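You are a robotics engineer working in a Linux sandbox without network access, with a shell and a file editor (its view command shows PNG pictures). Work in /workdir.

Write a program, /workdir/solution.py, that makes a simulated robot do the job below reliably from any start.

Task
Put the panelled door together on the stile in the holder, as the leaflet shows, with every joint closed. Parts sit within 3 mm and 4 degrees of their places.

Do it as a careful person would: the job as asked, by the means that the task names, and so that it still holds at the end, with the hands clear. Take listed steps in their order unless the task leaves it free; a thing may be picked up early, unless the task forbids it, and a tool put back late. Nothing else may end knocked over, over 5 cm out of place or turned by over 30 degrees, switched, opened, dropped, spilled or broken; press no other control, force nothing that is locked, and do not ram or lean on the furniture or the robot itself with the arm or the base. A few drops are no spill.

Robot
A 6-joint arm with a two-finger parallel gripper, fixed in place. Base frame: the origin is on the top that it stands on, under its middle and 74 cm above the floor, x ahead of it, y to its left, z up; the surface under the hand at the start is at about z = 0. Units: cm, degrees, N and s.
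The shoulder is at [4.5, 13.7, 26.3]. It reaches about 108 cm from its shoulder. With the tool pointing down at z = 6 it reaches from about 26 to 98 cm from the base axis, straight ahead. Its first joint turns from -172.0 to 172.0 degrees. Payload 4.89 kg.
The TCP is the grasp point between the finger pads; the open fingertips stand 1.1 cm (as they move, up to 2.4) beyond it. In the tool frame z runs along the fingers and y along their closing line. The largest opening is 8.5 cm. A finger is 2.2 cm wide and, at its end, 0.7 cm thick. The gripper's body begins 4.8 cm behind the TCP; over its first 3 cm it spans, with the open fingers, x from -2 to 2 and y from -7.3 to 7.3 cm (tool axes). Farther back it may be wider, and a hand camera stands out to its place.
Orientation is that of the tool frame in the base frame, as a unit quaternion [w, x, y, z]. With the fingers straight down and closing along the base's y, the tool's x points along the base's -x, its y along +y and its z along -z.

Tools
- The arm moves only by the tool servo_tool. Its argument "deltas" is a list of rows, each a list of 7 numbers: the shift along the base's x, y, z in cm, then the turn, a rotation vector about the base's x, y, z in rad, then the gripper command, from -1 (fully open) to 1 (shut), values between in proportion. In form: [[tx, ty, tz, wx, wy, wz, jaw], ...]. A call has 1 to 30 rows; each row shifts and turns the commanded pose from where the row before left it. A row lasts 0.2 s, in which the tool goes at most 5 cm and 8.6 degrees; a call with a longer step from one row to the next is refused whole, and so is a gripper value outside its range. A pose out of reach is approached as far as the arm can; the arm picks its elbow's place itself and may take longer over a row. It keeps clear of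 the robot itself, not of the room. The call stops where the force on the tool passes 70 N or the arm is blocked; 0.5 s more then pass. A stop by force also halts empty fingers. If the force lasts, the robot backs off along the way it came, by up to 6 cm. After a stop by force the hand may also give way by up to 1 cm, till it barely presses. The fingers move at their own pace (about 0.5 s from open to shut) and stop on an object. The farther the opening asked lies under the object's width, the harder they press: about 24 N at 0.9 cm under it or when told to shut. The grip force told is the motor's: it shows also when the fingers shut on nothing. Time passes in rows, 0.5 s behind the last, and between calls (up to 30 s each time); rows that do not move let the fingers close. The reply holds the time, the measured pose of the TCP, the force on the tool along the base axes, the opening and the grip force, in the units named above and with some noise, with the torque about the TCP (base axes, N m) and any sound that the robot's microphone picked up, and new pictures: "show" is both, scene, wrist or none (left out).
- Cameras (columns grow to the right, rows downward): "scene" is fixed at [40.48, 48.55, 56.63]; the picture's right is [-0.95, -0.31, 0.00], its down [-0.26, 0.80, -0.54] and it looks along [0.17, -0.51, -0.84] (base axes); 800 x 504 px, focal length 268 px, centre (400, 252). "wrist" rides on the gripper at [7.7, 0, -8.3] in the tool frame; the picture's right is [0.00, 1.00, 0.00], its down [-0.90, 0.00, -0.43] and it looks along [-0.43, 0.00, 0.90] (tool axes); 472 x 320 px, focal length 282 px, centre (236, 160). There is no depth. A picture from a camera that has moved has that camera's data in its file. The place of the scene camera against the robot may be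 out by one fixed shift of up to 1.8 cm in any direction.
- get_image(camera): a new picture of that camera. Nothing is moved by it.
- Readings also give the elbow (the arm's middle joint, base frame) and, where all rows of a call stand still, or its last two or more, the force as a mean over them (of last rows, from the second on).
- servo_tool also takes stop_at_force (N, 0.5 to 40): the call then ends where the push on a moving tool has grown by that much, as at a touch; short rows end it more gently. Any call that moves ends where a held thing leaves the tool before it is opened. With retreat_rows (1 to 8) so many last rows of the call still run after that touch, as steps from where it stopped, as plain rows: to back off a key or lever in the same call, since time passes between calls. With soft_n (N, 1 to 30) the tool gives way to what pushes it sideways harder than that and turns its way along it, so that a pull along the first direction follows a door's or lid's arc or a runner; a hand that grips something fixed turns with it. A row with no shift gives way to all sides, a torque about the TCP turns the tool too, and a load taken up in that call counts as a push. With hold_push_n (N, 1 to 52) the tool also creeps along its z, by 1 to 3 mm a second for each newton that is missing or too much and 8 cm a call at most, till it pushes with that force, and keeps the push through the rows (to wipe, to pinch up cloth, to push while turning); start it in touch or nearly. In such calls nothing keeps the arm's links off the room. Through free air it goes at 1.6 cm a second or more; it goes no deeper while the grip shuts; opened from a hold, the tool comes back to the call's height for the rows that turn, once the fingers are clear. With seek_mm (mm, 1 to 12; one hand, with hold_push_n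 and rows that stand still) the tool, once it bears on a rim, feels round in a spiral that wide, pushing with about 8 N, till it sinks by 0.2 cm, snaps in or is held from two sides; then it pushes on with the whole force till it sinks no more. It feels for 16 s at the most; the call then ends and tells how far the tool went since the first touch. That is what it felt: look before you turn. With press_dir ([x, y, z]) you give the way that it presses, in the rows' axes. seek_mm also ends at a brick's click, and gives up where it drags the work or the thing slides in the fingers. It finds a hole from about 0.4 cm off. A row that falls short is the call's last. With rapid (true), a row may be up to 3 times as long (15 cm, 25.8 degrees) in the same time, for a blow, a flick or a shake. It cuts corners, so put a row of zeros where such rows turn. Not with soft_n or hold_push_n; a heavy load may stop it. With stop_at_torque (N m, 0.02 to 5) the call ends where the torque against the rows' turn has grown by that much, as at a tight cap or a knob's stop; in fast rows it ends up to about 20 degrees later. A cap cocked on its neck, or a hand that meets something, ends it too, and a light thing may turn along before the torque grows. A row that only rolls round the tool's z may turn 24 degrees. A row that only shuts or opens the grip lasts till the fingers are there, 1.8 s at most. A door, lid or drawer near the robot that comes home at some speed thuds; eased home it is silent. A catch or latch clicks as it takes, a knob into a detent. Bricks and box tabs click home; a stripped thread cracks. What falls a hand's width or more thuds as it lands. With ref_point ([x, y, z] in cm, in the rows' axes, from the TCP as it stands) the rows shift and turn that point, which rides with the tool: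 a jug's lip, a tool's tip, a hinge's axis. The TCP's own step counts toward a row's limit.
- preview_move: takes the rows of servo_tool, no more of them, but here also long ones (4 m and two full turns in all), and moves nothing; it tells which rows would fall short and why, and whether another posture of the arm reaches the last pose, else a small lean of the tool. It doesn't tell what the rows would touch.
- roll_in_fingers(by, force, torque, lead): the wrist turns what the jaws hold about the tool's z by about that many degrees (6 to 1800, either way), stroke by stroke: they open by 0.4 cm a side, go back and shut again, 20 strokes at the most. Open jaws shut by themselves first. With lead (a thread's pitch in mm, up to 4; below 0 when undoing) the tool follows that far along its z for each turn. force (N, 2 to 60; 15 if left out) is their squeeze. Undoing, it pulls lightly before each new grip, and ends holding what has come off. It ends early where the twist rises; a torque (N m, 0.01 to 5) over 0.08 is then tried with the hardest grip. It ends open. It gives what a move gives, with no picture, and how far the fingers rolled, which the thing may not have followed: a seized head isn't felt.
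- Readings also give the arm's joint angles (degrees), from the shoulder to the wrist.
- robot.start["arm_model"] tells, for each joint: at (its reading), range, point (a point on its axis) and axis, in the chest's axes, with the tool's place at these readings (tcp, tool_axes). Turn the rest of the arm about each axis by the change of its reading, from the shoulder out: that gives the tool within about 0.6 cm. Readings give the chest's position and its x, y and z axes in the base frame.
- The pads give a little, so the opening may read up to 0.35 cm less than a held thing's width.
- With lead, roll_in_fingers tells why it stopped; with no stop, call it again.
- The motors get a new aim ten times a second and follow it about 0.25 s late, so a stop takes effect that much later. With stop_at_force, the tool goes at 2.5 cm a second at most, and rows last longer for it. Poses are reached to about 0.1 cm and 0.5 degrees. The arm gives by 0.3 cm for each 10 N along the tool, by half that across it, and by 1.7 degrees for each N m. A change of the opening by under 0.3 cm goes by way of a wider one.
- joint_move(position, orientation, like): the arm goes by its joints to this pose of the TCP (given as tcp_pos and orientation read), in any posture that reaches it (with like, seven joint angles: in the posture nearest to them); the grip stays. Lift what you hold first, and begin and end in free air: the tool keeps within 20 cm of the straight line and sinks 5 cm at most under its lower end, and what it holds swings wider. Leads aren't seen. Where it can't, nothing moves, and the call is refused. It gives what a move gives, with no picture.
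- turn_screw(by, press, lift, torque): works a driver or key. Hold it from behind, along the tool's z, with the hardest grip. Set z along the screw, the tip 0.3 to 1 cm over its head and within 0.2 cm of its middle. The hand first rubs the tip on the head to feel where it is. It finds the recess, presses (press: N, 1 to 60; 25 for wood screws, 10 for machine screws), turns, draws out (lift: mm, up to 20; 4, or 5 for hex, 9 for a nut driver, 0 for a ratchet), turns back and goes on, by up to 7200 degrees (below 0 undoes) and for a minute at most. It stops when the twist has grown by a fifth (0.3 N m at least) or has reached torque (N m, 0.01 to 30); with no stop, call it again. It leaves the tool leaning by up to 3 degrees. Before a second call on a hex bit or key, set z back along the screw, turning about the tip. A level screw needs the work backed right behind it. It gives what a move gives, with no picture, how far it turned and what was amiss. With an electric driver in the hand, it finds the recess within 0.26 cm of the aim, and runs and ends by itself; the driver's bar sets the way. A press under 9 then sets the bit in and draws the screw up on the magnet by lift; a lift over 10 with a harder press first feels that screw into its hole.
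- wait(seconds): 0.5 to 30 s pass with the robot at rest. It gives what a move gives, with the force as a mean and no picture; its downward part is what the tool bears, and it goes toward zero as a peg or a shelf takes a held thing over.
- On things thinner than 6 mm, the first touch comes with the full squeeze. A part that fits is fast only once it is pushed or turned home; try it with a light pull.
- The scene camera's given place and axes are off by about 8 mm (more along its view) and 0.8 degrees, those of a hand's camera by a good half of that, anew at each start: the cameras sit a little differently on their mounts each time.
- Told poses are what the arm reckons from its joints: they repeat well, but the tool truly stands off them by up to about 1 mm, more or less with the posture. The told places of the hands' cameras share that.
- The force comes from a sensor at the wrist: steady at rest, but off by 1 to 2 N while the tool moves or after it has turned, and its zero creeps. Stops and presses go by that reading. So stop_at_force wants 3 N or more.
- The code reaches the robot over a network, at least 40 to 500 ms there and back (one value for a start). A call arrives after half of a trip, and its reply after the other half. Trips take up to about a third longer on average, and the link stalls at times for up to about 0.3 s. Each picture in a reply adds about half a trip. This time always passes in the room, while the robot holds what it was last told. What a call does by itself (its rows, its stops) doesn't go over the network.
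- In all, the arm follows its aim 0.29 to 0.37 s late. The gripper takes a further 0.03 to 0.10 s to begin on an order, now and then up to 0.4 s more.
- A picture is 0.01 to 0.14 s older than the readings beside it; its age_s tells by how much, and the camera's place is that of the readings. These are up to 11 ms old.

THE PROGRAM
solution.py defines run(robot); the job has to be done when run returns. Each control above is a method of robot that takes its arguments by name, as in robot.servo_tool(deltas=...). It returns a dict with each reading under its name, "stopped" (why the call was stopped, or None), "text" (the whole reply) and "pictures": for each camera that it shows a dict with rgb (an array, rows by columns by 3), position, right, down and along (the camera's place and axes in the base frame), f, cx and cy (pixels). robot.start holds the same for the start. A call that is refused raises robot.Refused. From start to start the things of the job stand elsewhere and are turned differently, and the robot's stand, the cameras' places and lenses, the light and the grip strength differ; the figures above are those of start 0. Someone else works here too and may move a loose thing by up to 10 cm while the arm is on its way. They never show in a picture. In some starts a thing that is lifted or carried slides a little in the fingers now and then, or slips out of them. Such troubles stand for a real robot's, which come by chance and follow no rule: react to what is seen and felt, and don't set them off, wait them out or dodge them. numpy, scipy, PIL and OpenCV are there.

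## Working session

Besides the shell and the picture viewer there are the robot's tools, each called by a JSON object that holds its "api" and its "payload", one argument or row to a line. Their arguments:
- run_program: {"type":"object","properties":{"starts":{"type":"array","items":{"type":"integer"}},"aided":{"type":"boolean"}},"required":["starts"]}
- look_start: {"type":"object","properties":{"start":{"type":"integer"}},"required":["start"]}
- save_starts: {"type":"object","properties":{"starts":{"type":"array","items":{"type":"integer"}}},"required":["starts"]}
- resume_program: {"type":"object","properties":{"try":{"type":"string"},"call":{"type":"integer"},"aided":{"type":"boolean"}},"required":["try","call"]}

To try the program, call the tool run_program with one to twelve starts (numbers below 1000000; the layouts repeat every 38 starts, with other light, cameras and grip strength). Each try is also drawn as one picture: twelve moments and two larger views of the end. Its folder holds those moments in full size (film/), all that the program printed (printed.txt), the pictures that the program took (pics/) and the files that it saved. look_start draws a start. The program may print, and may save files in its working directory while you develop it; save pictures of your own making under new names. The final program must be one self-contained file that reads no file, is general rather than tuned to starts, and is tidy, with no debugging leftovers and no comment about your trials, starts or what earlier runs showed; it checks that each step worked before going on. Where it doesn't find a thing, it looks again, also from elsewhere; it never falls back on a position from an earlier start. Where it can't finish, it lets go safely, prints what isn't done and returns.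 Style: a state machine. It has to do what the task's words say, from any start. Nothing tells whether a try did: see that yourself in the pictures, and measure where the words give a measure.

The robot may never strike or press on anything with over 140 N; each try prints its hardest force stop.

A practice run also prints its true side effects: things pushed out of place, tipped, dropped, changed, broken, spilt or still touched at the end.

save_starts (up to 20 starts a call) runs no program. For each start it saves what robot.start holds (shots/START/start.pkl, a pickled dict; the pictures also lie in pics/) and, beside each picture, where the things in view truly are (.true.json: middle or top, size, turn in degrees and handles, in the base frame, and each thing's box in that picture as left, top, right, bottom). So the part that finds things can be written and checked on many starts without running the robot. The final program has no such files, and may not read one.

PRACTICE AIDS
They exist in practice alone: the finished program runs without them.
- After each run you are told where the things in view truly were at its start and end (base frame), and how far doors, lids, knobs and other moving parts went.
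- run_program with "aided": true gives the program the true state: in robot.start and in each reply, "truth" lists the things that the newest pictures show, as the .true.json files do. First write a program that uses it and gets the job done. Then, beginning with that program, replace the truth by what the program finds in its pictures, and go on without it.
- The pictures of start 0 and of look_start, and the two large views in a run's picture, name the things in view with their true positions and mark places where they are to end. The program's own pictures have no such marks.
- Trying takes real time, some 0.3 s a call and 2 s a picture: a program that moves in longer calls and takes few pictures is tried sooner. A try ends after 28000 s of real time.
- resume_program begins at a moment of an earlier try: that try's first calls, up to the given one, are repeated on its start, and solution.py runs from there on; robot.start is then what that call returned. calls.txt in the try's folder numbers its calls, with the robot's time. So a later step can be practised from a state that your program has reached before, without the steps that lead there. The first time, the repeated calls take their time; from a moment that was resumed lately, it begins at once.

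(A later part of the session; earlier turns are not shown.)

```bash
cd /workdir && cat src/e_vision.py src/f_find.py
```

```text
# ---------------------------------------------------------------------------------------------
# Pictures
# ---------------------------------------------------------------------------------------------

GAMMA = 2.2
ON_TABLE = np.eye(6)[[0, 1, 5]]


class View:
    """A picture, with the place from which it was taken."""

    def __init__(self, picture, mount=np.eye(4), screens=()):
        self.rgb = np.asarray(picture["rgb"], np.float32)
        self.told = pose(axes_from(picture["along"], np.asarray(picture["right"])), picture["position"])
        self.camera = self.told @ mount
        self.focal = picture["f"]
        self.centre = np.array([picture["cx"], picture["cy"]]) - 0.5
        self.screens = list(screens)

    @property
    def eye(self):
        return self.camera[:3, 3]

    def bare(self):
        """The same view with nothing counted as hidden by the fingers."""
        view = copy.copy(self)
        view.screens = []
        return view

    def project(self, points, camera=None):
        local = apply(inverse(self.camera if camera is None else camera), points)
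        return self.centre + self.focal * local[..., :2] / np.maximum(local[..., 2:], 1e-3)

    def on_plane(self, pixels, height):
        """Where the rays through pixels meet a level plane."""
        flat = (np.asarray(pixels, float) - self.centre) / self.focal
        rays = flat @ self.camera[:3, :2].T + self.camera[:3, 2]
        return self.eye + rays * (height - self.eye[2]) / np.minimum(rays[..., 2:], -1e-3)

    def frames(self, points, border=3):
        pixels = self.project(points)
        return ((pixels > border) & (pixels < np.array(self.rgb.shape[1::-1]) - 1 - border)).all(-1)

    def shows(self, points, screens=(), border=3):
        visible = self.frames(points, border)
        for screen in [*self.screens, *screens]:
            visible &= ~screen.hides(points, self.eye)
        return visible

    def at(self, pixels):
        """Colours at a 2-D array of pixel positions."""
        if not pixels.size:
            return np.zeros((*pixels.shape[:2], 3))
        return cv2.remap(self.rgb, pixels.astype(np.float32), None, cv2.INTER_LINEAR, borderMode=cv2.BORDER_REPLICATE)

    def colours(self, points):
        return self.at(self.project(points)[None])[0]


def lightness(colours):
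    return np.log(colours[..., 0] + 12)


def is_wood(colours):
    red, green, blue = np.moveaxis(colours + 2, -1, 0)
    return (red > 1.25 * blue) & (red > green) & (green > 1.08 * blue)


def find_rectangles(view, half, height, around, radius, count=6, cell=0.3):
    """Poses of light, wood-coloured level rectangles of a given size, the most distinct first."""
    span = np.arange(-radius - half[0], radius + half[0], cell)
    grid = np.stack(np.broadcast_arrays(around[0] + span, around[1] + span[:, None], height), -1)
    colours, shown = view.at(view.project(grid)), view.frames(grid)
    light = cv2.GaussianBlur(lightness(colours), (0, 0), 1.1)
    slope = np.dstack(np.gradient(light)[::-1]) * shown[..., None]
    slope /= np.maximum(np.linalg.norm(slope, axis=-1, keepdims=True), 0.06)
    layers = np.dstack([slope, is_wood(colours) & shown]).astype(np.float32)
    size, middle = (len(span), len(span)), (len(span) - 1) / 2
    long, short = (int(round(h / cell)) for h in half)
    best, best_angle = np.zeros(size, np.float32), np.zeros(size)
    for angle in np.arange(0, 180, 1.5 if half[0] > 10 else 4):
        warp = cv2.getRotationMatrix2D((middle, middle), angle, 1)
        sx, sy, wood = cv2.split(cv2.warpAffine(layers, warp, size))
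        cos, sin, _ = heading(angle).astype(np.float32)
        ends = cv2.blur(cos * sx + sin * sy, (1, 2 * short - 1))
        flanks = cv2.blur(cos * sy - sin * sx, (2 * long - 1, 1))
        sides = np.array([np.roll(ends, long, 1), -np.roll(ends, -long, 1),
                          np.roll(flanks, short, 0), -np.roll(flanks, -short, 0)])
        score = (0.7 * sides.mean(0) + 0.3 * sides.min(0)) * cv2.blur(wood, (2 * long - 1, 2 * short - 1))
        score = cv2.warpAffine(score, warp, size, flags=cv2.INTER_LINEAR | cv2.WARP_INVERSE_MAP)
        best_angle[score > best] = angle
        best = np.maximum(best, score)
    best[np.linalg.norm(grid[..., :2] - around[:2], axis=-1) > radius] = 0
    found = []
    while len(found) < count and best.max() > 0.25:
        row, column = np.unravel_index(best.argmax(), size)
        found.append((float(best[row, column]), pose(rotation(UP, best_angle[row, column]), grid[row, column])))
        cv2.circle(best, (int(column), int(row)), int(2.5 / cell), 0, -1)
    return found


class Match:
    """The visible edge points of a shape, and the steps in a picture within reach pixels across each of them.

    An edge of a "lit" shape is a step from light to dark on its upper faces; else it is any change of colour.
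    """

    def __init__(self, view, shape, frame, reach, screens=(), lit=True):
        edges = shape.edges
        points, faces = apply(frame, edges["point"]), edges["facing"] @ frame[:3, :3].T
        keep = ((unit(view.eye - points) * faces).sum(1) > 0.1) & view.shows(points, [*screens, *shape.at(frame)])
        if lit and shape.boxes:
            keep &= faces[:, 2] > 0.7
        self.view, self.edges, self.reach = view, edges[keep], reach
        points, faces, outward = points[keep], faces[keep], self.edges["outward"] @ frame[:3, :3].T
        self.pixels = view.project(points)
        tangents = unit(view.project(points + 0.02 * np.cross(faces, outward)) - self.pixels)
        self.normals = tangents[:, ::-1] * [1, -1]
        self.normals *= np.sign(((view.project(points + 0.02 * outward) - self.pixels) * self.normals).sum(1))[:, None]
        offsets = np.arange(-reach - 3, reach + 3.1, 0.5)
        across = self.pixels[:, None] + self.normals[:, None] * offsets[:, None]
        colours = np.mean([view.at(across + tangents[:, None] * t) for t in (-1.2, 0, 1.2)], 0) + 12
        contrast, drop = (-2 * gaussian_filter1d(tone, 1.5, axis=1, order=1) for tone in (np.log(colours), colours ** GAMMA))
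        contrast, drop = (step[..., 0] if lit else np.abs(step).mean(-1) for step in (contrast, drop))
        self.strength = np.tanh(np.maximum(contrast, 0) / 0.15)
        peak = (drop >= np.roll(drop, 1, 1)) & (drop > np.roll(drop, -1, 1)) & (np.abs(offsets) <= reach)
        merit = np.where(peak & (contrast > 0.035), np.minimum(contrast, 0.12) * (1 - 0.5 * np.abs(offsets) / reach), 0)
        best, rows = np.clip(merit.argmax(1), 1, len(offsets) - 2), np.arange(len(points))
        before, top, after = drop[rows, best - 1], drop[rows, best], drop[rows, best + 1]
        self.offsets = offsets[best] + 0.25 * (before - after) / np.minimum(before - 2 * top + after, -1e-9)
        self.found = merit.max(1) > 0

    def shifts(self, frame, camera=None):
        """By how many pixels the edge points move across their edges if the shape or the camera stands otherwise."""
        return ((self.view.project(apply(frame, self.edges["point"]), camera) - self.pixels) * self.normals).sum(1)

    def errors(self, frame, camera=None):
        return (self.shifts(frame, camera) - self.offsets)[self.found]


def vote(views, shape, frame, spans, screens=(), lit=True, reach=20):
    """The pose within +/- spans (three rows of shift and turn) at which a shape's edges meet the most contrast."""
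    grid = np.array(list(itertools.product(np.linspace(-1, 1, 23), repeat=3)), np.float32)
    score = -0.5 * np.abs(grid).sum(1)
    for view in views:
        match = Match(view, shape, frame, reach, screens, lit)
        rates = np.array([10 * match.shifts(stepped(frame, span / 10)) for span in spans], np.float32)
        columns = np.clip(2 * (grid @ rates + reach + 3) + 0.5, 0, match.strength.shape[1] - 1).astype(int)
        score += match.strength[np.arange(len(match.edges)), columns].sum(1)
    return stepped(frame, grid[score.argmax()] @ spans)


def fit(views, shape, frame, freedom=ON_TABLE, reaches=(6, 3, 2), screens=(), lit=True):
    """Moves a pose along the given freedoms till the shape's edges lie on those in the pictures.

    Returns the pose, the share of the visible edges that the pictures bear out, and how many sides were in view.
    """
    stiffness = 0.3 * np.linalg.norm(freedom * [1, 1, 1, 8, 8, 8], axis=1)
    for reach in reaches:
        matches = [Match(view, shape, frame, reach, screens, lit) for view in views]

        def errors(amounts):
            moved = stepped(frame, amounts @ freedom)
            return np.concatenate([match.errors(moved) for match in matches] + [amounts * stiffness])

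        amounts = least_squares(errors, np.zeros(len(freedom)), loss="cauchy", f_scale=reach / 5, max_nfev=15).x
        frame = stepped(frame, amounts @ freedom)
    sides = np.concatenate([match.edges["side"] for match in matches])
    borne_out = np.concatenate([m.edges["side"][m.found][np.abs(m.errors(frame)) < 1.1] for m in matches])
    shares = [(borne_out == side).sum() / count for side, count in enumerate(np.bincount(sides)) if count >= 3]
    return frame, float(np.mean(shares)) if shares else 0.0, len(shares)
# ---------------------------------------------------------------------------------------------
# Finding things in pictures
# ---------------------------------------------------------------------------------------------

FLAT = rotation(EX, 90)
LIES = {  # shape: (half size of the upper face, its height, the part's possible axes) for each way to lie
    RAIL: [((6, 2), 2, [rotation(UP, 90) @ FLAT]), ((6, 1), 4, [rotation(EY, -90)])],
    STILE: [((17.5, 2), 2, [FLAT]), ((17.5, 1), 4, [np.eye(3), rotation(EX, 180)])],
}


def calibrate(views, tools, shape, frame):
    """How the wrist camera truly sits, and the holder's pose, from views of the holder and the open fingers."""
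    mount = np.eye(4)
    for reach in (12, 6, 3, 2, 2):
        holder = [Match(view, shape, frame, reach) for view in views]
        fingers = [(Match(view.bare(), FINGERS, tool, reach), tool)
                   for view, tool in zip(views, tools) if reach < 6]

        def errors(x):
            camera, moved = stepped(mount, x[:6]), stepped(frame, np.r_[x[6:9], 0, 0, x[9]])
            pairs = [(match, moved) for match in holder] + fingers
            return np.concatenate([m.errors(at, m.view.told @ camera) for m, at in pairs] + [x])

        x = least_squares(errors, np.zeros(10), loss="cauchy", f_scale=reach / 5, max_nfev=15).x
        mount, frame = stepped(mount, x[:6]), stepped(frame, np.r_[x[6:9], 0, 0, x[9]])
        for view in views:
            view.camera = view.told @ mount
    return mount, frame


def find_lying(view, shape, around, radius, screens=()):
    """Poses, with their merit, of the parts of one shape that lie on the bench near a point."""
    found = []
    for half, height, ways in LIES[shape]:
        for score, top in find_rectangles(view, half, height, around, radius):
            if score > 0.42 and all(solid.distance(top[:3, 3] - UP) > 0 for solid in screens):
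                asides = (0, 0.7, -0.7, 1.4, -1.4) if half[1] < 2 else (0,)
                guesses = [top @ pose(axes, [0, aside, -height / 2]) for axes in ways for aside in asides]
                fits = [fit([view], shape, guess, reaches=(4, 2, 2), screens=screens) for guess in guesses]
                found += [(support + 0.03 * sides, frame) for frame, support, sides in fits if support > 0.8 and sides >= 4]
    return found


def best_overlap(views, stands_out, half, frames):
    """Of many poses of an upright rectangle, the one that covers just what stands out, and how well."""
    corners = np.array([(x, 0, z) for x in np.linspace(-1, 1, 9) for z in np.linspace(-1, 1, 7)])
    rim = corners[np.abs(corners).max(1) == 1]
    frames = np.array(frames)
    score = np.zeros(len(frames))
    for view in views:
        mask = stands_out(cv2.GaussianBlur(view.rgb, (0, 0), 1))
        for grow, worth in ((-0.8, (-0.5, 1)), (1.0, (0, -0.6))):
            points = np.einsum("nij,kj->nki", frames[:, :3, :3], rim * (np.array(half) + grow)) + frames[:, None, :3, 3]
            column, row = np.clip(view.project(points).round(), 0, np.array(mask.shape[::-1]) - 1).astype(int).T
            score += (np.take(worth, mask[row, column]).T * view.shows(points)).mean(1) / len(views)
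    return frames[score.argmax()], score.max()


def search_upright(views, stands_out, half, inner, start, spans):
    """Searches places and headings round a pose, in ever finer grids, for an upright rectangle."""
    score = 0
    for counts, steps in spans:
        grid = itertools.product(*(np.arange(-n, n + 1) * step for n, step in zip(counts, steps)))
        turns = {turn: rotation(UP, turn) for turn in np.arange(-counts[2], counts[2] + 1) * steps[2]}
        frames = [start @ pose(turns[turn], [x, y, 0]) @ inner for x, y, turn in grid]
        best, score = best_overlap(views, stands_out, half, frames)
        start = best @ inverse(inner)
    return start, score


def is_walnut(rgb):
    red, green, _ = np.moveaxis((rgb + 4) / (np.median(rgb[::4, ::4], axis=(0, 1)) + 4), -1, 0)
    return (red > 1.26 * green) & (green < 1.0) & (red > 0.25)


def is_paper(rgb):
    red, _, blue = np.moveaxis((rgb + 4) / (np.percentile(rgb[::4, ::4], 40, axis=(0, 1)) + 4), -1, 0)
    return (blue > 1.45) & (blue > 0.85 * red)


def walnut_places(view, screens):
    """Points, at the height of a racked panel's middle, behind the walnut-coloured pixels of a picture."""
    mask = is_walnut(cv2.GaussianBlur(view.rgb, (0, 0), 1)).astype(np.uint8)
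    mask = cv2.morphologyEx(mask, cv2.MORPH_OPEN, np.ones((5, 5), np.uint8))
    points = view.on_plane(np.argwhere(mask[::3, ::3])[:, ::-1] * 3, PANEL_IN_RACK)
    return points[view.shows(view.on_plane(view.project(points), 0), screens)]


def find_panel(views, shape, around):
    """The pose of a panel that stands near a pose on the bench, or None."""
    spans = [((8, 8, 6), (1.0, 1.0, 15)), ((4, 4, 4), (0.3, 0.3, 2))]
    raised = pose(place=PANEL_IN_RACK * UP)
    frame, score = search_upright(views, is_walnut, shape.boxes[0].half, raised, around, spans)
    frame = vote(views, shape, frame @ raised, ON_TABLE * [1.2, 1.2, 0, 0, 0, 0.15], lit=False)
    frame, support, sides = fit(views, shape, frame, reaches=(2, 1.5), lit=False)
    debug("panel", shape.name, score, support, sides)
    return frame if score > 0.3 and support > 0.6 and sides >= 3 else None


def shows_groove(view, frame, outward, along, screens):
    """Whether a part's narrow face is banded by a groove; None if too little of it is in view."""
    across, offsets = np.cross(outward, along), np.r_[-0.65, np.linspace(-0.3, 0.3, 7), 0.65]
    line = 2 * outward + np.outer(np.linspace(-5, 5, 25), along)
    line = line[view.shows(apply(frame, line - 0.8 * across), screens) & view.shows(apply(frame, line + 0.8 * across), screens)]
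    if len(line) < 10:
        return None
    light = np.array([np.median(lightness(view.colours(apply(frame, line + offset * across)))) for offset in offsets])
    debug("groove", frame[:3, 3], len(line), np.ptp(light - np.interp(offsets, offsets[[0, -1]], light[[0, -1]])))
    return bool(np.ptp(light - np.interp(offsets, offsets[[0, -1]], light[[0, -1]])) > 0.25)


def mortise_side(view, frame):
    """Above 0 if a stile's middle mortise shows as a dark patch at +x in its groove, below 0 if at -x."""
    eye = apply(inverse(frame), view.eye)

    def light(start, end):
        x = np.linspace(start, end, 12)
        x += (eye[0] - x) * GROOVE_DEPTH / (eye[2] - 2 + GROOVE_DEPTH)
        mouth = [(at, y * np.sign(eye[1]), 2) for at in x for y in (0, 0.1, 0.2)]
        return lightness(view.colours(apply(frame, mouth))).mean()

    def darkness(x):
        return min(light(x - 2.3, x - 1.4) - light(x - 1, x), light(x + 1.4, x + 2.3) - light(x, x + 1))

    return darkness(MIDDLE_MORTISE) - darkness(-MIDDLE_MORTISE)
```

```bash
cd /workdir && cat src/g_bench.py src/h_hand.py
```

```text
# ---------------------------------------------------------------------------------------------
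# What is known about the bench
# ---------------------------------------------------------------------------------------------

HALF_TURN = {name: pose(rotation(axis, 180)) for name, axis in zip("xyz", np.eye(3))}
KIT = {STILE: 2, RAIL: 3, LONG_PANEL: 1, SHORT_PANEL: 1}
BENCH_TOP = (65, 40)


@dataclass(eq=False)
class Part:
    """A rail's grooves are noted by side (+1 or -1 along its x); a stile is "read" once its frame is certain."""
    shape: Shape
    pose: np.ndarray
    grooves: dict = field(default_factory=dict)
    read: bool = False

    @property
    def place(self):
        return self.pose[:3, 3]

    @property
    def boxes(self):
        return self.shape.at(self.pose)

    @property
    def lies_flat(self):
        return abs(self.pose[2, 1]) > 0.7


class Bench:
    """The holder's frame has x along the holder and y toward the robot's side; the door's x points to the short panel."""

    def __init__(self):
        self.holder = self.door = self.leaflet = self.rack = None
        self.loose = []
        self.fitted = {}
        self.surveyed = False

    def set_holder(self, frame):
        facing_robot = np.dot(frame[:2, 1], frame[:2, 3]) < 0
        self.holder = frame if facing_robot else frame @ HALF_TURN["z"]

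    def point(self, *places):
        return apply(self.holder, places)

    def carries(self, points, margin=0.0):
        """Whether all the points are over the bench top."""
        return bool((np.abs(apply(inverse(self.holder), points)[:, :2]) < np.array(BENCH_TOP) - margin).all())

    def missing(self, shape):
        """Whether a part of this shape has yet to be found."""
        return sum(part.shape is shape for part in [*self.loose, *self.fitted.values()]) < KIT[shape]

    def solids(self, without=None):
        """The boxes of everything that has been found on the bench."""
        boxes = HOLDER.at(self.holder)
        for part in [*self.loose, *self.fitted.values()]:
            boxes += part.boxes if part is not without else []
        if self.rack is not None:
            boxes.append(box([0, 0, 1.6], [6, 7.5, 1.6]).placed(self.rack))
        if self.leaflet is not None:
            boxes += [board.placed(self.leaflet) for board in LEAFLET]
        return boxes

    def free_spots(self, part):
        """Poses in which a part would lie as it does now, but well clear of everything; the handiest first."""
        solids, filling, spots = self.solids(part) + STAND, part.shape.boxes[-1].spheres()[::3, :3], []
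        random = np.random.default_rng(0)
        for x, y, turn in random.uniform((-45, -25, 0), (45, 30, 360), (1500, 3)):
            spot = pose(rotation(UP, turn) @ upright(part.pose), self.point([x, y, 0])[0])
            spot[2, 3] += np.abs(spot[2, :3]) @ part.shape.boxes[0].half
            points = apply(spot, filling)
            if self.carries(points, 6) and all(solid.distance(points).min() > 7 for solid in solids):
                spots.append(spot)
        return sorted(spots, key=lambda spot: abs(np.linalg.norm(spot[:2, 3]) - 55) // 10)

    def obstacles(self, without=None):
        """What the arm keeps off: the bench, the things on it, and the unseen room behind them."""
        boxes = [box([0, 0, -50], [300, 300, 50])]
        if self.holder is None:
            return boxes
        unseen = [box([0, -88, 0], [300, 50, 300])]
        if self.leaflet is None:
            unseen.append(box([0, -28, 0], [70, 20, 27]))
        if not self.surveyed:
            unseen.append(box([0, 0, 0], [70, 40, 16]))
        return boxes + self.solids(without) + [space.placed(self.holder) for space in unseen]


# ---------------------------------------------------------------------------------------------
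# The hand: looking, taking, carrying and letting go
# ---------------------------------------------------------------------------------------------

APPROACH = 7.5


@dataclass
class Grasp:
    """The tool's pose in a part's frame, and the part's width between the fingers."""
    pose: np.ndarray
    width: float
    cost: float

    @property
    def opening(self):
        return max(self.width + 1.0, 3.0)


@dataclass
class Plan:
    """How a part is taken and where it is set, with the arm's posture at both places."""
    grasp: Grasp
    goal: np.ndarray
    taking: int
    setting: int
    cost: float


def grasps_for(part, depth, leans, shifts):
    """Grasps from above across a part, the hand leaning along its length; earlier leans and shifts are preferred."""
    up = np.round(part.pose[2, :3])
    half = part.shape.boxes[0].half
    length = UP if part.shape is RAIL else EX
    width = 2 * abs(np.dot(np.cross(up, length), half))
    if part.shape in (LONG_PANEL, SHORT_PANEL):
        width = 1.4
    result = []
    for (i, lean), (j, shift), ahead in itertools.product(enumerate(leans), enumerate(shifts), (length, -length)):
        cos, sin, _ = heading(lean)
        axes = axes_from(sin * ahead - cos * up, ahead)
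        lowest = fingertip(width) * cos + 1.1 * abs(sin)
        place = up * (abs(np.dot(up, half)) - depth + lowest) + shift * length - 1.3 * sin * ahead
        result.append(Grasp(pose(axes, place), width, i + j))
    return result


class Hand:
    def __init__(self, robot, bench):
        self.robot, self.bench, self.arm = robot, bench, Arm(robot)
        self.mount = np.eye(4)
        self.held = None
        self.hold = np.eye(4)
        self.held_gap = 0.0

    def planner(self, gap=None, without=None, loaded=True):
        load = self.held.shape.at(self.hold) if self.held and loaded else ()
        return Planner(self.arm.kinematics, self.bench.obstacles(without), self.arm.gap if gap is None else gap, load)

    def check(self, stopped):
        """Raises Trouble if the held part is gone or a move stopped short."""
        if self.held and abs(self.arm.gap - self.held_gap) > 0.5:
            name, self.held = self.held.shape.name, None
            raise Trouble(f"the {name} slipped out of the fingers")
        if stopped:
            raise Trouble(stopped)

    def go(self, goal, posture=1):
        """Takes the tool to a pose along a free path."""
        planner = self.planner()
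        joints = planner.kinematics.solve(goal, posture)[0]
        route = None if np.isnan(joints[0]) else planner.path(self.arm.joints, joints)
        if route is None:
            raise Trouble("there is no free way for the arm")
        self.check(self.arm.follow(route, pace=3.5 if self.held else 4.2))

    def slide(self, goal, pace=1.5, **options):
        """A straight move that must not meet anything."""
        self.check(self.arm.line(goal, pace, **options))

    def shift(self, by, pace=1.5, **options):
        self.slide(shifted(self.arm.aim, by), pace, **options)

    def touch(self, shift, force, pace=0.12):
        """A slow straight move that ends at a touch. Returns whether there was one."""
        touched = self.arm.touch(shift, force, pace)
        self.check(None)
        return touched

    def settle(self, goal):
        """Goes to a near pose in free air, and trims the command till the readings agree with it."""
        self.slide(goal, rest=1)
        for _ in range(2):
            error = step_between(self.arm.tool, goal)
            if np.linalg.norm(error[:3]) > 1 or np.linalg.norm(error[3:]) > 0.05:
                raise Trouble("the arm does not reach its pose")
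            if np.linalg.norm(error[:3]) < 0.03 and np.linalg.norm(error[3:]) < 0.002:
                break
            self.slide(stepped(self.arm.aim, error), rest=1)

    def picture(self):
        tool, gap = self.arm.tool, self.arm.gap
        fingers = [box([0, side * (gap / 2 + 1), fingertip(gap) - 5], [1.2, 1, 5.1]).placed(tool) for side in (1, -1)]
        return View(self.robot.get_image(camera="wrist")["pictures"]["wrist"], self.mount, fingers)

    def look(self, points, eyes):
        """A wrist picture of all the points, from the first of the camera places that the arm can take, or None."""
        points = np.asarray(points, float)
        aims = np.array(list(itertools.product(range(0, 360, 15), (0, -10, 10, -18, 18), (0, -14, 14))))
        turns = Rotation.from_euler("ZXY", aims, degrees=True).as_matrix()
        if self.arm.jaw > -1:
            self.arm.open_to(FULL_GAP)
        planner = self.planner()
        for eye in eyes:
            cameras = np.tile(pose(place=eye), (len(aims), 1, 1))
            cameras[:, :3, :3] = axes_from(points.mean(0) - eye, heading(7)) @ turns
            local = np.einsum("nji,kj->nki", cameras[:, :3, :3], points - eye)
            x, y = np.abs(local[..., 0] / local[..., 2]), local[..., 1] / local[..., 2]
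            framed = ((x < 0.8) & (np.abs(y) < 0.53) & ((y < 0.17) | (x < 0.29))).all(1)
            if not framed.any():
                continue
            tools = cameras[framed] @ inverse(CAMERA_IN_TOOL)
            joints, room = planner.rate(tools)
            cost = travel(self.arm.joints, joints) + np.abs(aims[framed, 1:]).sum(1) - 6 * np.minimum(room, 4)
            for index in sorted(np.flatnonzero(room > 1.5), key=cost.__getitem__)[:2]:
                if planner.path(self.arm.joints, joints[index]) is not None:
                    self.go(tools[index])
                    return self.picture()
        return None

    def plan_transfer(self, part, grasps, goals, stroke, start=None):
        """The best Plan to take a part and to lower it over a stroke (from, to) above one of the goals, or None."""
        planner = self.planner(grasps[0].opening, without=part)
        picks = np.array([(part.pose if start is None else start) @ grasp.pose for grasp in grasps])
        pick_joints, pick_room = planner.rate_strokes(picks, [APPROACH * UP])
        options = [(index, goal) for index in np.flatnonzero(pick_room >= 0) for goal in goals]
        if not options:
            return None
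        chosen = [index for index, _ in options]
        places = np.array([shifted(goal, stroke[1] * UP) @ grasps[index].pose for index, goal in options])
        joints, room = planner.rate_strokes(places, [(stroke[0] - stroke[1]) * UP, -5 * places[:, :3, 2]])
        cost = np.array([grasps[index].cost for index in chosen]) + travel(pick_joints[chosen], joints) / 60
        cost += strain(joints) + strain(pick_joints[chosen])
        cost[(room < 0) | (places[:, 2, 2] > 0.05)] = np.inf
        best = cost.argmin()
        index, goal = options[best]
        plan = Plan(grasps[index], goal, np.sign(pick_joints[index, 4]), np.sign(joints[best, 4]), cost[best])
        return plan if np.isfinite(plan.cost) else None

    def take(self, part, plan):
        """Looks once more at a part from just above, grips it and lifts it."""
        grasp = plan.grasp
        self.go(shifted(part.pose @ grasp.pose, APPROACH * UP), plan.taking)
        if part.shape in LIES:
            frame, support, _ = fit([self.picture()], part.shape, part.pose, screens=self.bench.solids(part))
            debug("last look", support, step_between(part.pose, frame) * [1, 1, 1, 57, 57, 57])
            if support < 0.6:
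                raise Trouble(f"the {part.shape.name} is no longer where it was seen")
            part.pose = frame
        goal = part.pose @ grasp.pose
        self.arm.open_to(grasp.opening)
        self.settle(shifted(goal, (2.5 if part.shape in LIES else 6) * UP))
        self.shift((goal[2, 3] - self.arm.tool[2, 3]) * UP, pace=0.3, stop_at_force=6)
        self.arm.open_to(grasp.width + 0.1)
        self.arm.open_to(0)
        debug("gripped", self.arm.gap, step_between(self.arm.tool, goal) * [1, 1, 1, 57, 57, 57])
        if not -0.5 < self.arm.gap - grasp.width < 0.25:
            raise Trouble(f"the fingers did not close on the {part.shape.name}")
        error = step_between(inverse(grasp.pose), inverse(self.arm.tool) @ part.pose)
        self.hold = stepped(inverse(grasp.pose), error * [1, 0, 1, 0, 1, 0])
        self.held, self.held_gap = part, self.arm.gap
        self.bench.loose.remove(part)
        self.shift(2 * UP, pace=0.5)
        self.shift((APPROACH - 2) * UP)

    @property
    def carried(self):
        """The pose of the held part."""
        return self.arm.tool @ self.hold

    def tool_for(self, frame):
        """The tool pose that gives the held part this pose."""
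        return frame @ inverse(self.hold)

    def lay(self, frame, posture):
        """Sets the held part down on the bench."""
        self.go(self.tool_for(shifted(frame, APPROACH * UP)), posture)
        self.settle(self.tool_for(shifted(frame, 2.5 * UP)))
        self.touch(-3 * UP, 5, pace=0.2)
        part = self.release()
        part.pose = frame
        self.bench.loose.append(part)

    def release(self, back=5.0):
        """Opens the fingers a little and draws them back along their length."""
        part, self.held = self.held, None
        part.pose = self.carried
        self.arm.open_to(self.held_gap + 1.2)
        self.slide(self.arm.aim @ pose(place=-back * UP), pace=1.0)
        return part
```

```bash
cd /workdir && cat src/i_survey.py src/k_job.py
```

```text
# ---------------------------------------------------------------------------------------------
# Surveying the bench and reading the parts
# ---------------------------------------------------------------------------------------------

PATCHES = [(0, -8), (30, 4), (0, 13), (-30, 4), (44, 18), (44, -8), (14, 26), (-22, 26), (-20, -22), (-44, -14), (-44, 16)]


def corners(x0, x1, y0, y1, z=0.0):
    return [(x, y, z) for x in (x0, x1) for y in (y0, y1)]


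def eyes_over(place, heights):
    """Camera places above a point: straight over it first, then more and more to a side."""
    offsets = [np.zeros(3)] + [reach * heading(angle) for reach in (5, 11, 18, 28) for angle in range(0, 360, 60)]
    return [place * [1, 1, 0] + offset + height * UP for offset in offsets for height in heights]


class Surveyor:
    def __init__(self, hand):
        self.hand, self.arm, self.bench = hand, hand.arm, hand.bench

    def find_holder(self):
        """Finds the holder in the scene picture or, failing that, by turning the hand's camera all round."""
        self.hand.slide(shifted(self.arm.aim, max(40 - self.arm.aim[2, 3], 0) * UP), pace=4)
        lookout = self.arm.aim
        for turn in (None, 0, 65, 130, -65, -130, 180):
            self.bench.holder = None
            if turn is None:
                view = View(self.hand.robot.get_image(camera="scene")["pictures"]["scene"])
            else:
                goal = lookout @ pose(rotation(UP, turn))
                if self.hand.planner().rate(goal)[1][0] < 0:
                    continue
                self.hand.go(goal)
                view = self.hand.picture()
            for score, top in find_rectangles(view, (20, 3.6), HOLDER_TOP, np.zeros(3), 80, count=1, cell=0.5):
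                debug("holder", turn, score)
                if score > 0.5 and self.measure_holder(shifted(top, -HOLDER_TOP * UP)):
                    return
        self.bench.holder = None
        raise Trouble("the holder was not found")

    def measure_holder(self, guess):
        """Confirms the holder from above, and measures it and the wrist camera from several sides."""
        bench, views, tools = self.bench, [], []
        bench.set_holder(guess)
        view = self.hand.look(bench.point(*corners(-25, 25, -10, 10)), eyes_over(guess[:3, 3], (42, 48)))
        found = find_rectangles(view, (20, 3.6), HOLDER_TOP, guess[:3, 3], 15, count=1) if view else []
        if not found or found[0][0] < 0.5:
            return False
        bench.set_holder(shifted(found[0][1], -HOLDER_TOP * UP))
        views, tools = [view], [self.arm.tool]
        first = self.arm.aim
        for roll, lean in ((70, 0), (-70, 0), (0, 25), (30, -15)):
            around = turned(shifted(first, -5 * UP), bench.holder[:3, 0], -lean, bench.holder[:3, 3])
            goals = [turned(around, around[:3, :3] @ CAMERA_IN_TOOL[:3, 2], roll * share, bench.holder[:3, 3])
                     for share in (1, 0.7, -1.8, 0.4)]
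            goals = [goal for goal, room in zip(goals, self.hand.planner().rate(goals)[1]) if room > 1.5]
            if goals:
                self.hand.go(goals[0])
                views.append(self.hand.picture())
                tools.append(self.arm.tool)
        for view in views:
            view.camera = view.told
        self.hand.mount, frame = calibrate(views, tools, HOLDER, bench.holder)
        bench.set_holder(frame)
        empty, filled = (fit(views, shape, frame, reaches=(2,))[1] for shape in (EMPTY_HOLDER, FILLED_HOLDER))
        debug("calibrated", len(views), frame[:3, 3], empty, filled, step_between(np.eye(4), self.hand.mount))
        if filled > empty:
            bench.fitted["first stile"] = Part(STILE, shifted(frame, SEAT * UP))
        return max(empty, filled) > 0.75

    def find_leaflet(self):
        """Looks along the back of the bench for the leaflet, which the arm has to keep off."""
        bench = self.bench
        spans = [((8, 4, 3), (4, 3, 10)), ((4, 4, 4), (0.7, 0.6, 1.5))]
        for x in (22, -22, 0, 40, -40):
            points = bench.point(*corners(x - 24, x + 24, -32, -24), *corners(x - 24, x + 24, -32, -24, 27))
            view = self.hand.look(points, eyes_over(bench.point([0.6 * x, 12, 0])[0], (48, 55)))
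            if view:
                behind = bench.holder @ pose(rotation(UP, 180), [x, -24, 0])
                frame, score = search_upright([view], is_paper, [21, 0, 14.85], LEAFLET_PAGE, behind, spans)
                debug("leaflet", frame[:3, 3], score)
                if score > 0.4:
                    bench.leaflet = frame
                    return

    def survey(self):
        """Looks over the bench patch by patch, till all loose parts are found."""
        bench, views = self.bench, []
        before, bench.surveyed = bench.loose, False
        bench.loose = [part for part in before if part.shape not in LIES]
        for count, (x, y) in enumerate(PATCHES, 1):
            view = self.hand.look(bench.point(*corners(x - 26, x + 26, y - 14, y + 14)),
                                  eyes_over(bench.point([x * 0.8, max(y, 0), 0])[0], (50, 55)))
            if view:
                views.append(view)
                self.note_parts(view, before)
            if count >= 4 and not any(bench.missing(shape) for shape in LIES):
                break
        debug("parts", *[(part.shape.name, part.place.round(1).tolist()) for part in bench.loose])
        if bench.rack is None:
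            self.find_rack(views)
        bench.surveyed = True

    def note_parts(self, view, before):
        """Adds the lying parts that a picture shows; one that has not moved keeps what was read of it."""
        bench = self.bench
        for shape in (STILE, RAIL):
            found = find_lying(view, shape, view.on_plane(view.centre, 0), 42, bench.solids()) if bench.missing(shape) else []
            for _, frame in sorted(found, key=lambda item: -item[0]):
                frame = shifted(frame, bench.holder[2, 3] * UP)
                core = apply(frame, shape.boxes[0].spheres()[:, :3])
                if bench.carries([frame[:3, 3]], 1.5) and all(solid.distance(core).min() > 0.2 for solid in bench.solids()):
                    same = [part for part in before if part.shape is shape and part.boxes[0].distance(core).max() < -0.5]
                    bench.loose.append(same[0] if same else Part(shape, frame))

    def find_rack(self, views):
        """The rack is where most walnut is seen on the bench."""
        bench = self.bench
        points = np.vstack([np.zeros((0, 3))] + [walnut_places(view, bench.solids()) for view in views])
        points = points[(np.abs(apply(inverse(bench.holder), points)[:, :2]) < [55, 22]).all(1)]
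        for _ in range(3):
            if len(points) < 20:
                break
            near = np.linalg.norm(points[:, None] - points, axis=-1) < 12
            crowd = near[near.sum(1).argmax()]
            bench.rack = pose(bench.holder[:3, :3], [*points[crowd].mean(0)[:2], bench.holder[2, 3]])
            if self.find_panels():
                return
            points, bench.rack = points[~crowd], None

    def find_panels(self):
        """Looks down into the rack, where the panels show apart from each other."""
        bench = self.bench
        wanted = [shape for shape in (LONG_PANEL, SHORT_PANEL) if shape.name not in bench.fitted]
        views, panels = [], []
        for asides in ((5, -5), (8, -8)):
            views += [self.hand.look(apply(bench.rack, corners(-9, 9, -6, 6, 15)),
                                     eyes_over(apply(bench.rack, aside * EY), (41, 46))) for aside in asides]
            views = [view for view in views if view]
            frames = {shape: find_panel(views, shape, bench.rack) for shape in wanted if views}
            panels = [Part(shape, frame) for shape, frame in frames.items() if frame is not None]
            if len(panels) == len(wanted):
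                break
        bench.loose = [part for part in bench.loose if part.shape in LIES] + panels
        if len(panels) == 2:
            bench.rack[:2, 3] = (panels[0].place + panels[1].place)[:2] / 2
        return bool(panels)

    def look_at(self, part, points, eyes):
        """A picture of a part, which must still be where it was; None if the camera cannot get there."""
        view = self.hand.look(apply(part.pose, points), eyes)
        if view is not None:
            frame, support, _ = fit([view], part.shape, part.pose, reaches=(4, 2), screens=self.bench.solids(part))
            debug("look at", part.shape.name, support, step_between(part.pose, frame) * [1, 1, 1, 57, 57, 57])
            if support < 0.5:
                raise Trouble(f"the {part.shape.name} is no longer where it was seen")
            part.pose = frame
        return view

    def is_grooved(self, rail, side):
        """Whether an edge of a rail has a groove; None if it cannot be seen."""
        normal, length, screens = side * rail.pose[:3, 0], rail.pose[:3, 2], self.bench.solids(rail)
        if normal[2] < -0.5:
            return None
        points = np.array([2.05 * side * EX + z * UP for z in np.linspace(-4.5, 4.5, 7)])
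        low = apply(rail.pose, points) - 0.8 * UP * rail.lies_flat
        for slopes in np.radians([(45, 38), (30, 52)]) * rail.lies_flat:
            eyes = [rail.place + distance * (np.sin(slope) * normal + np.cos(slope) * UP) + aside * length
                    for slope in slopes for aside in (0, 8, -8) for distance in (21, 17, 26)]
            eyes = [eye for eye in eyes if not any(solid.hides(low, eye).sum() > 2 for solid in screens)]
            view = self.look_at(rail, points * [1, 1, 1.7], eyes)
            grooved = view and shows_groove(view, rail.pose, side * EX, UP, screens)
            if grooved is not None:
                return grooved
        return None

    def read_rails(self):
        """Finds out which edges of the loose rails are grooved, the edges that face the robot first."""
        rails = [part for part in self.bench.loose if part.shape is RAIL]
        edges = [(rail, side) for rail in rails for side in (1, -1)]
        edges.sort(key=lambda edge: (edge[1] * np.dot(edge[0].pose[:3, 0], edge[0].place) > 0, np.linalg.norm(edge[0].place)))
        for rail, side in edges:
            self.deduce_grooves(rails)
            if side not in rail.grooves:
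                grooved = self.is_grooved(rail, side)
                if grooved is not None:
                    rail.grooves[side] = grooved
        self.deduce_grooves(rails)
        return rails

    def deduce_grooves(self, rails):
        """Every rail has a groove, and just one of the three has two."""
        plain = sum(False in rail.grooves.values() for rail in rails)
        twin_known = "middle rail" in self.bench.fitted or any(sum(rail.grooves.values()) == 2 for rail in rails)
        for rail in rails:
            if len(rail.grooves) == 1:
                (side, grooved), = rail.grooves.items()
                if not grooved or twin_known or plain == 2:
                    rail.grooves[-side] = not (grooved and twin_known)
            rail.read = len(rail.grooves) == 2

    def measure_stile(self, stile):
        """Measures a stile in a picture that shows both its ends."""
        ends = [(x, y, z) for x in (-19, 19) for y in (-1, 1) for z in (-2, 2)]
        return self.look_at(stile, ends, eyes_over(stile.place, (31, 36, 44)))

    def read_stile(self, stile):
        """Turns a stile's frame so that the groove is at +z and the middle mortise at +x. Returns whether it could."""
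        if stile.read:
            return True
        if np.dot(stile.pose[:3, 2], self.bench.holder[:3, 1] + UP) < 0:
            stile.pose = stile.pose @ HALF_TURN["y"]
        for _ in range(1 + stile.lies_flat):
            evidence = 0.0
            for slopes in ((20, 26), (16, 30), (24, 33)):
                length, _, normal = stile.pose[:3, :3].T
                slopes = np.radians(slopes) * stile.lies_flat
                eyes = [stile.place + distance * (np.cos(slope) * normal + np.sin(slope) * UP) + aside * length
                        for slope in slopes for aside in (0, 6, -6, 12, -12) for distance in (24, 20, 30, 38)]
                mouth = apply(stile.pose, [(-5, 0, 2.1), (5, 0, 2.1)])
                eyes = [eye for eye in eyes if not any(s.hides(mouth, eye).any() for s in self.bench.solids(stile))]
                view = self.look_at(stile, [(x, 0, 2) for x in range(-8, 9, 2)], eyes)
                if not (view and shows_groove(view, stile.pose, UP, EX, self.bench.solids(stile))):
                    break
                evidence += mortise_side(view, stile.pose)
                debug("mortise", evidence, stile.pose[:3, 0])
                if abs(evidence) > 0.08:
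                    stile.pose = stile.pose if evidence > 0 else stile.pose @ HALF_TURN["z"]
                    stile.read = True
                    return True
            stile.pose = stile.pose @ HALF_TURN["y"]
        return False


# ---------------------------------------------------------------------------------------------
# The job
# ---------------------------------------------------------------------------------------------

@dataclass
class Method:
    """How a kind of part is joined, the stroke down to its place, and the depth, leans and shifts of its grasps."""
    join: callable
    stroke: tuple
    grasps: tuple
    spots: tuple
    regrip: tuple


@dataclass
class Step:
    """One part of the leaflet, with its place in the door's frame and the half turns that it may have there."""
    name: str
    shape: Shape
    place: tuple
    turns: str
    method: Method

    def goals(self, door):
        return [door @ pose(place=self.place) @ HALF_TURN.get(turn, np.eye(4)) for turn in self.turns]


STILE_LEANS = (0, 15, -15, 30, -30, 38, 45, 52)
INTO_HOLDER = Method(Joiner.first_stile, (7, 0), (1.75, STILE_LEANS, (0, 2, -2, 5, -5, 8, -8)), (0, 15, -15), (1.5, EX))
INTO_MORTISE = Method(Joiner.rail, (5, 0), (1.75, (45, 37, 53, 30, 60, 22, 15, -30, -22, -15), (0, 2, -2)), (0,), (4, EX))
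INTO_GROOVES = Method(Joiner.panel, (18, 0), (5, (0, 15, -15, 22, 30), (0, 1.5, -1.5)), (0,), (5, EY))
ONTO_TENONS = Method(Joiner.closing_stile, (5, 2.2), (1.1, STILE_LEANS, (-2.5, -5, -8, 7.5)), (MIDDLE_MORTISE, END_MORTISE, -END_MORTISE), (2, EX))
ANY_GRASP = {RAIL: (1.75, (0, 15, -15, 30, -30, 45), (0, 2, -2, 4.5, -4.5)), STILE: INTO_HOLDER.grasps}
STEPS = [
    Step("first stile", STILE, (0, 0, 0), "-", INTO_HOLDER),
    Step("middle rail", RAIL, (MIDDLE_MORTISE, 0, 8), "-xyz", INTO_MORTISE),
    Step("end rail by the short panel", RAIL, (END_MORTISE, 0, 8), "yz", INTO_MORTISE),
    Step("end rail by the long panel", RAIL, (-END_MORTISE, 0, 8), "-x", INTO_MORTISE),
    Step("long panel", LONG_PANEL, (-6, 0, 7.95), "-z", INTO_GROOVES),
    Step("short panel", SHORT_PANEL, (9.5, 0, 7.95), "-z", INTO_GROOVES),
    Step("closing stile", STILE, (0, 0, 16), "x", ONTO_TENONS),
]


class Job:
    """A state machine. Each state is a method that returns the next one; Trouble leads to recover."""

    def __init__(self, robot):
        self.bench = Bench()
        self.hand = Hand(robot, self.bench)
        self.surveyor = Surveyor(self.hand)
        self.step = self.part = self.plan = None
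        self.troubles = 0
        self.closed = False

    def run(self):
        state = self.find_holder
        while state:
            debug_state(self, state)
            try:
                state = state()
            except Trouble as trouble:
                print(f"{state.__name__}: {trouble}")
                debug("TROUBLE", trouble)
                self.troubles += 1
                state = self.recover if self.troubles < 4 else None

    def find_holder(self):
        self.surveyor.find_holder()
        self.surveyor.find_leaflet()
        return self.survey

    def survey(self):
        self.surveyor.survey()
        return self.choose

    def choose(self):
        bench = self.bench
        if "first stile" in bench.fitted and bench.door is None:
            stile = bench.fitted["first stile"]
            if not self.surveyor.read_stile(stile):
                raise Trouble("the stile in the holder cannot be read")
            self.surveyor.measure_stile(stile)
            bench.door = stile.pose
        self.step = next((step for step in STEPS if step.name not in bench.fitted), None)
        if self.step is None:
            return None
        parts = self.candidates()
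        if not parts:
            raise Trouble(f"the {self.step.name} was not found")
        options = [(part, plan) for part in parts for plan in [self.plan_for(part)] if plan]
        if not options:
            self.part = min(parts, key=lambda part: np.linalg.norm(part.place))
            return self.relay
        self.part, self.plan = min(options, key=lambda option: option[1].cost)
        return self.take

    def plan_for(self, part, start=None):
        bench, method = self.bench, self.step.method
        door = shifted(bench.holder @ HALF_TURN["z"], SEAT * UP) if bench.door is None else bench.door
        return self.hand.plan_transfer(part, grasps_for(part, *method.grasps), self.step.goals(door), method.stroke, start)

    def relay(self):
        """Moves a part that cannot be taken straight to the door to a spot from which it can."""
        part = self.part
        grasps = grasps_for(part, *ANY_GRASP[part.shape])
        for spot in self.bench.free_spots(part)[:60]:
            plan = self.hand.plan_transfer(part, grasps, [spot], (APPROACH, 0))
            if plan and self.plan_for(part, spot):
                self.origin = part.pose, plan.taking
                self.hand.take(part, plan)
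                self.hand.lay(spot, plan.setting)
                return self.choose
        raise Trouble(f"the arm cannot get at the {self.step.name}")

    def candidates(self):
        step, surveyor = self.step, self.surveyor
        if step.shape is RAIL:
            rails = [rail for rail in surveyor.read_rails() if rail.read]
            for rail in rails:
                if not rail.grooves[1]:
                    rail.pose, rail.grooves = rail.pose @ HALF_TURN["y"], {1: True, -1: False}
            return [rail for rail in rails if rail.grooves[-1] == (step.name == "middle rail")]
        if step.shape is STILE:
            stiles = sorted((part for part in self.bench.loose if part.shape is STILE), key=lambda part: part.lies_flat)
            return [stile for stile in stiles[:1] if surveyor.read_stile(stile) and surveyor.measure_stile(stile)]
        surveyor.find_panels()
        return [part for part in self.bench.loose if part.shape is step.shape]

    def take(self):
        self.origin = self.part.pose, self.plan.taking
        self.hand.take(self.part, self.plan)
        return self.join

    def join(self):
        self.step.method.join(Joiner(self.hand, self.plan))
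        self.part.pose = shifted(self.plan.goal, UP)
        self.bench.fitted[self.step.name] = self.part
        return self.press

    def press(self):
        joiner, method = Joiner(self.hand, self.plan), self.step.method
        for side in (1, -1, 1, -1, 0):
            excess = joiner.press(self.step.shape, method.spots[0])
            if excess < 0.28:
                if all(joiner.press(self.step.shape, x) < 0.28 for x in method.spots[1:]):
                    self.part.pose = self.plan.goal
                    self.troubles = 0
                    return self.choose
                excess = joiner.press(self.step.shape, method.spots[0])
            if side:
                joiner.work_home(excess, method.regrip[0], side * self.plan.goal[:3, :3] @ method.regrip[1])
        raise Trouble(f"the {self.step.name} does not go home")

    def recover(self):
        """Frees the hand, puts back what it holds, and looks over the bench again."""
        hand, arm = self.hand, self.hand.arm
        if hand.held:
            arm.relax()
            hand.shift(6 * UP, pace=0.5)
            hand.lay(*self.origin)
        elif arm.jaw > -1:
            arm.open_to(min(arm.gap + 1, FULL_GAP))
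            hand.shift(6 * UP)
        return self.survey if self.bench.holder is not None else self.find_holder


def run(robot):
    Job(robot).run()
```

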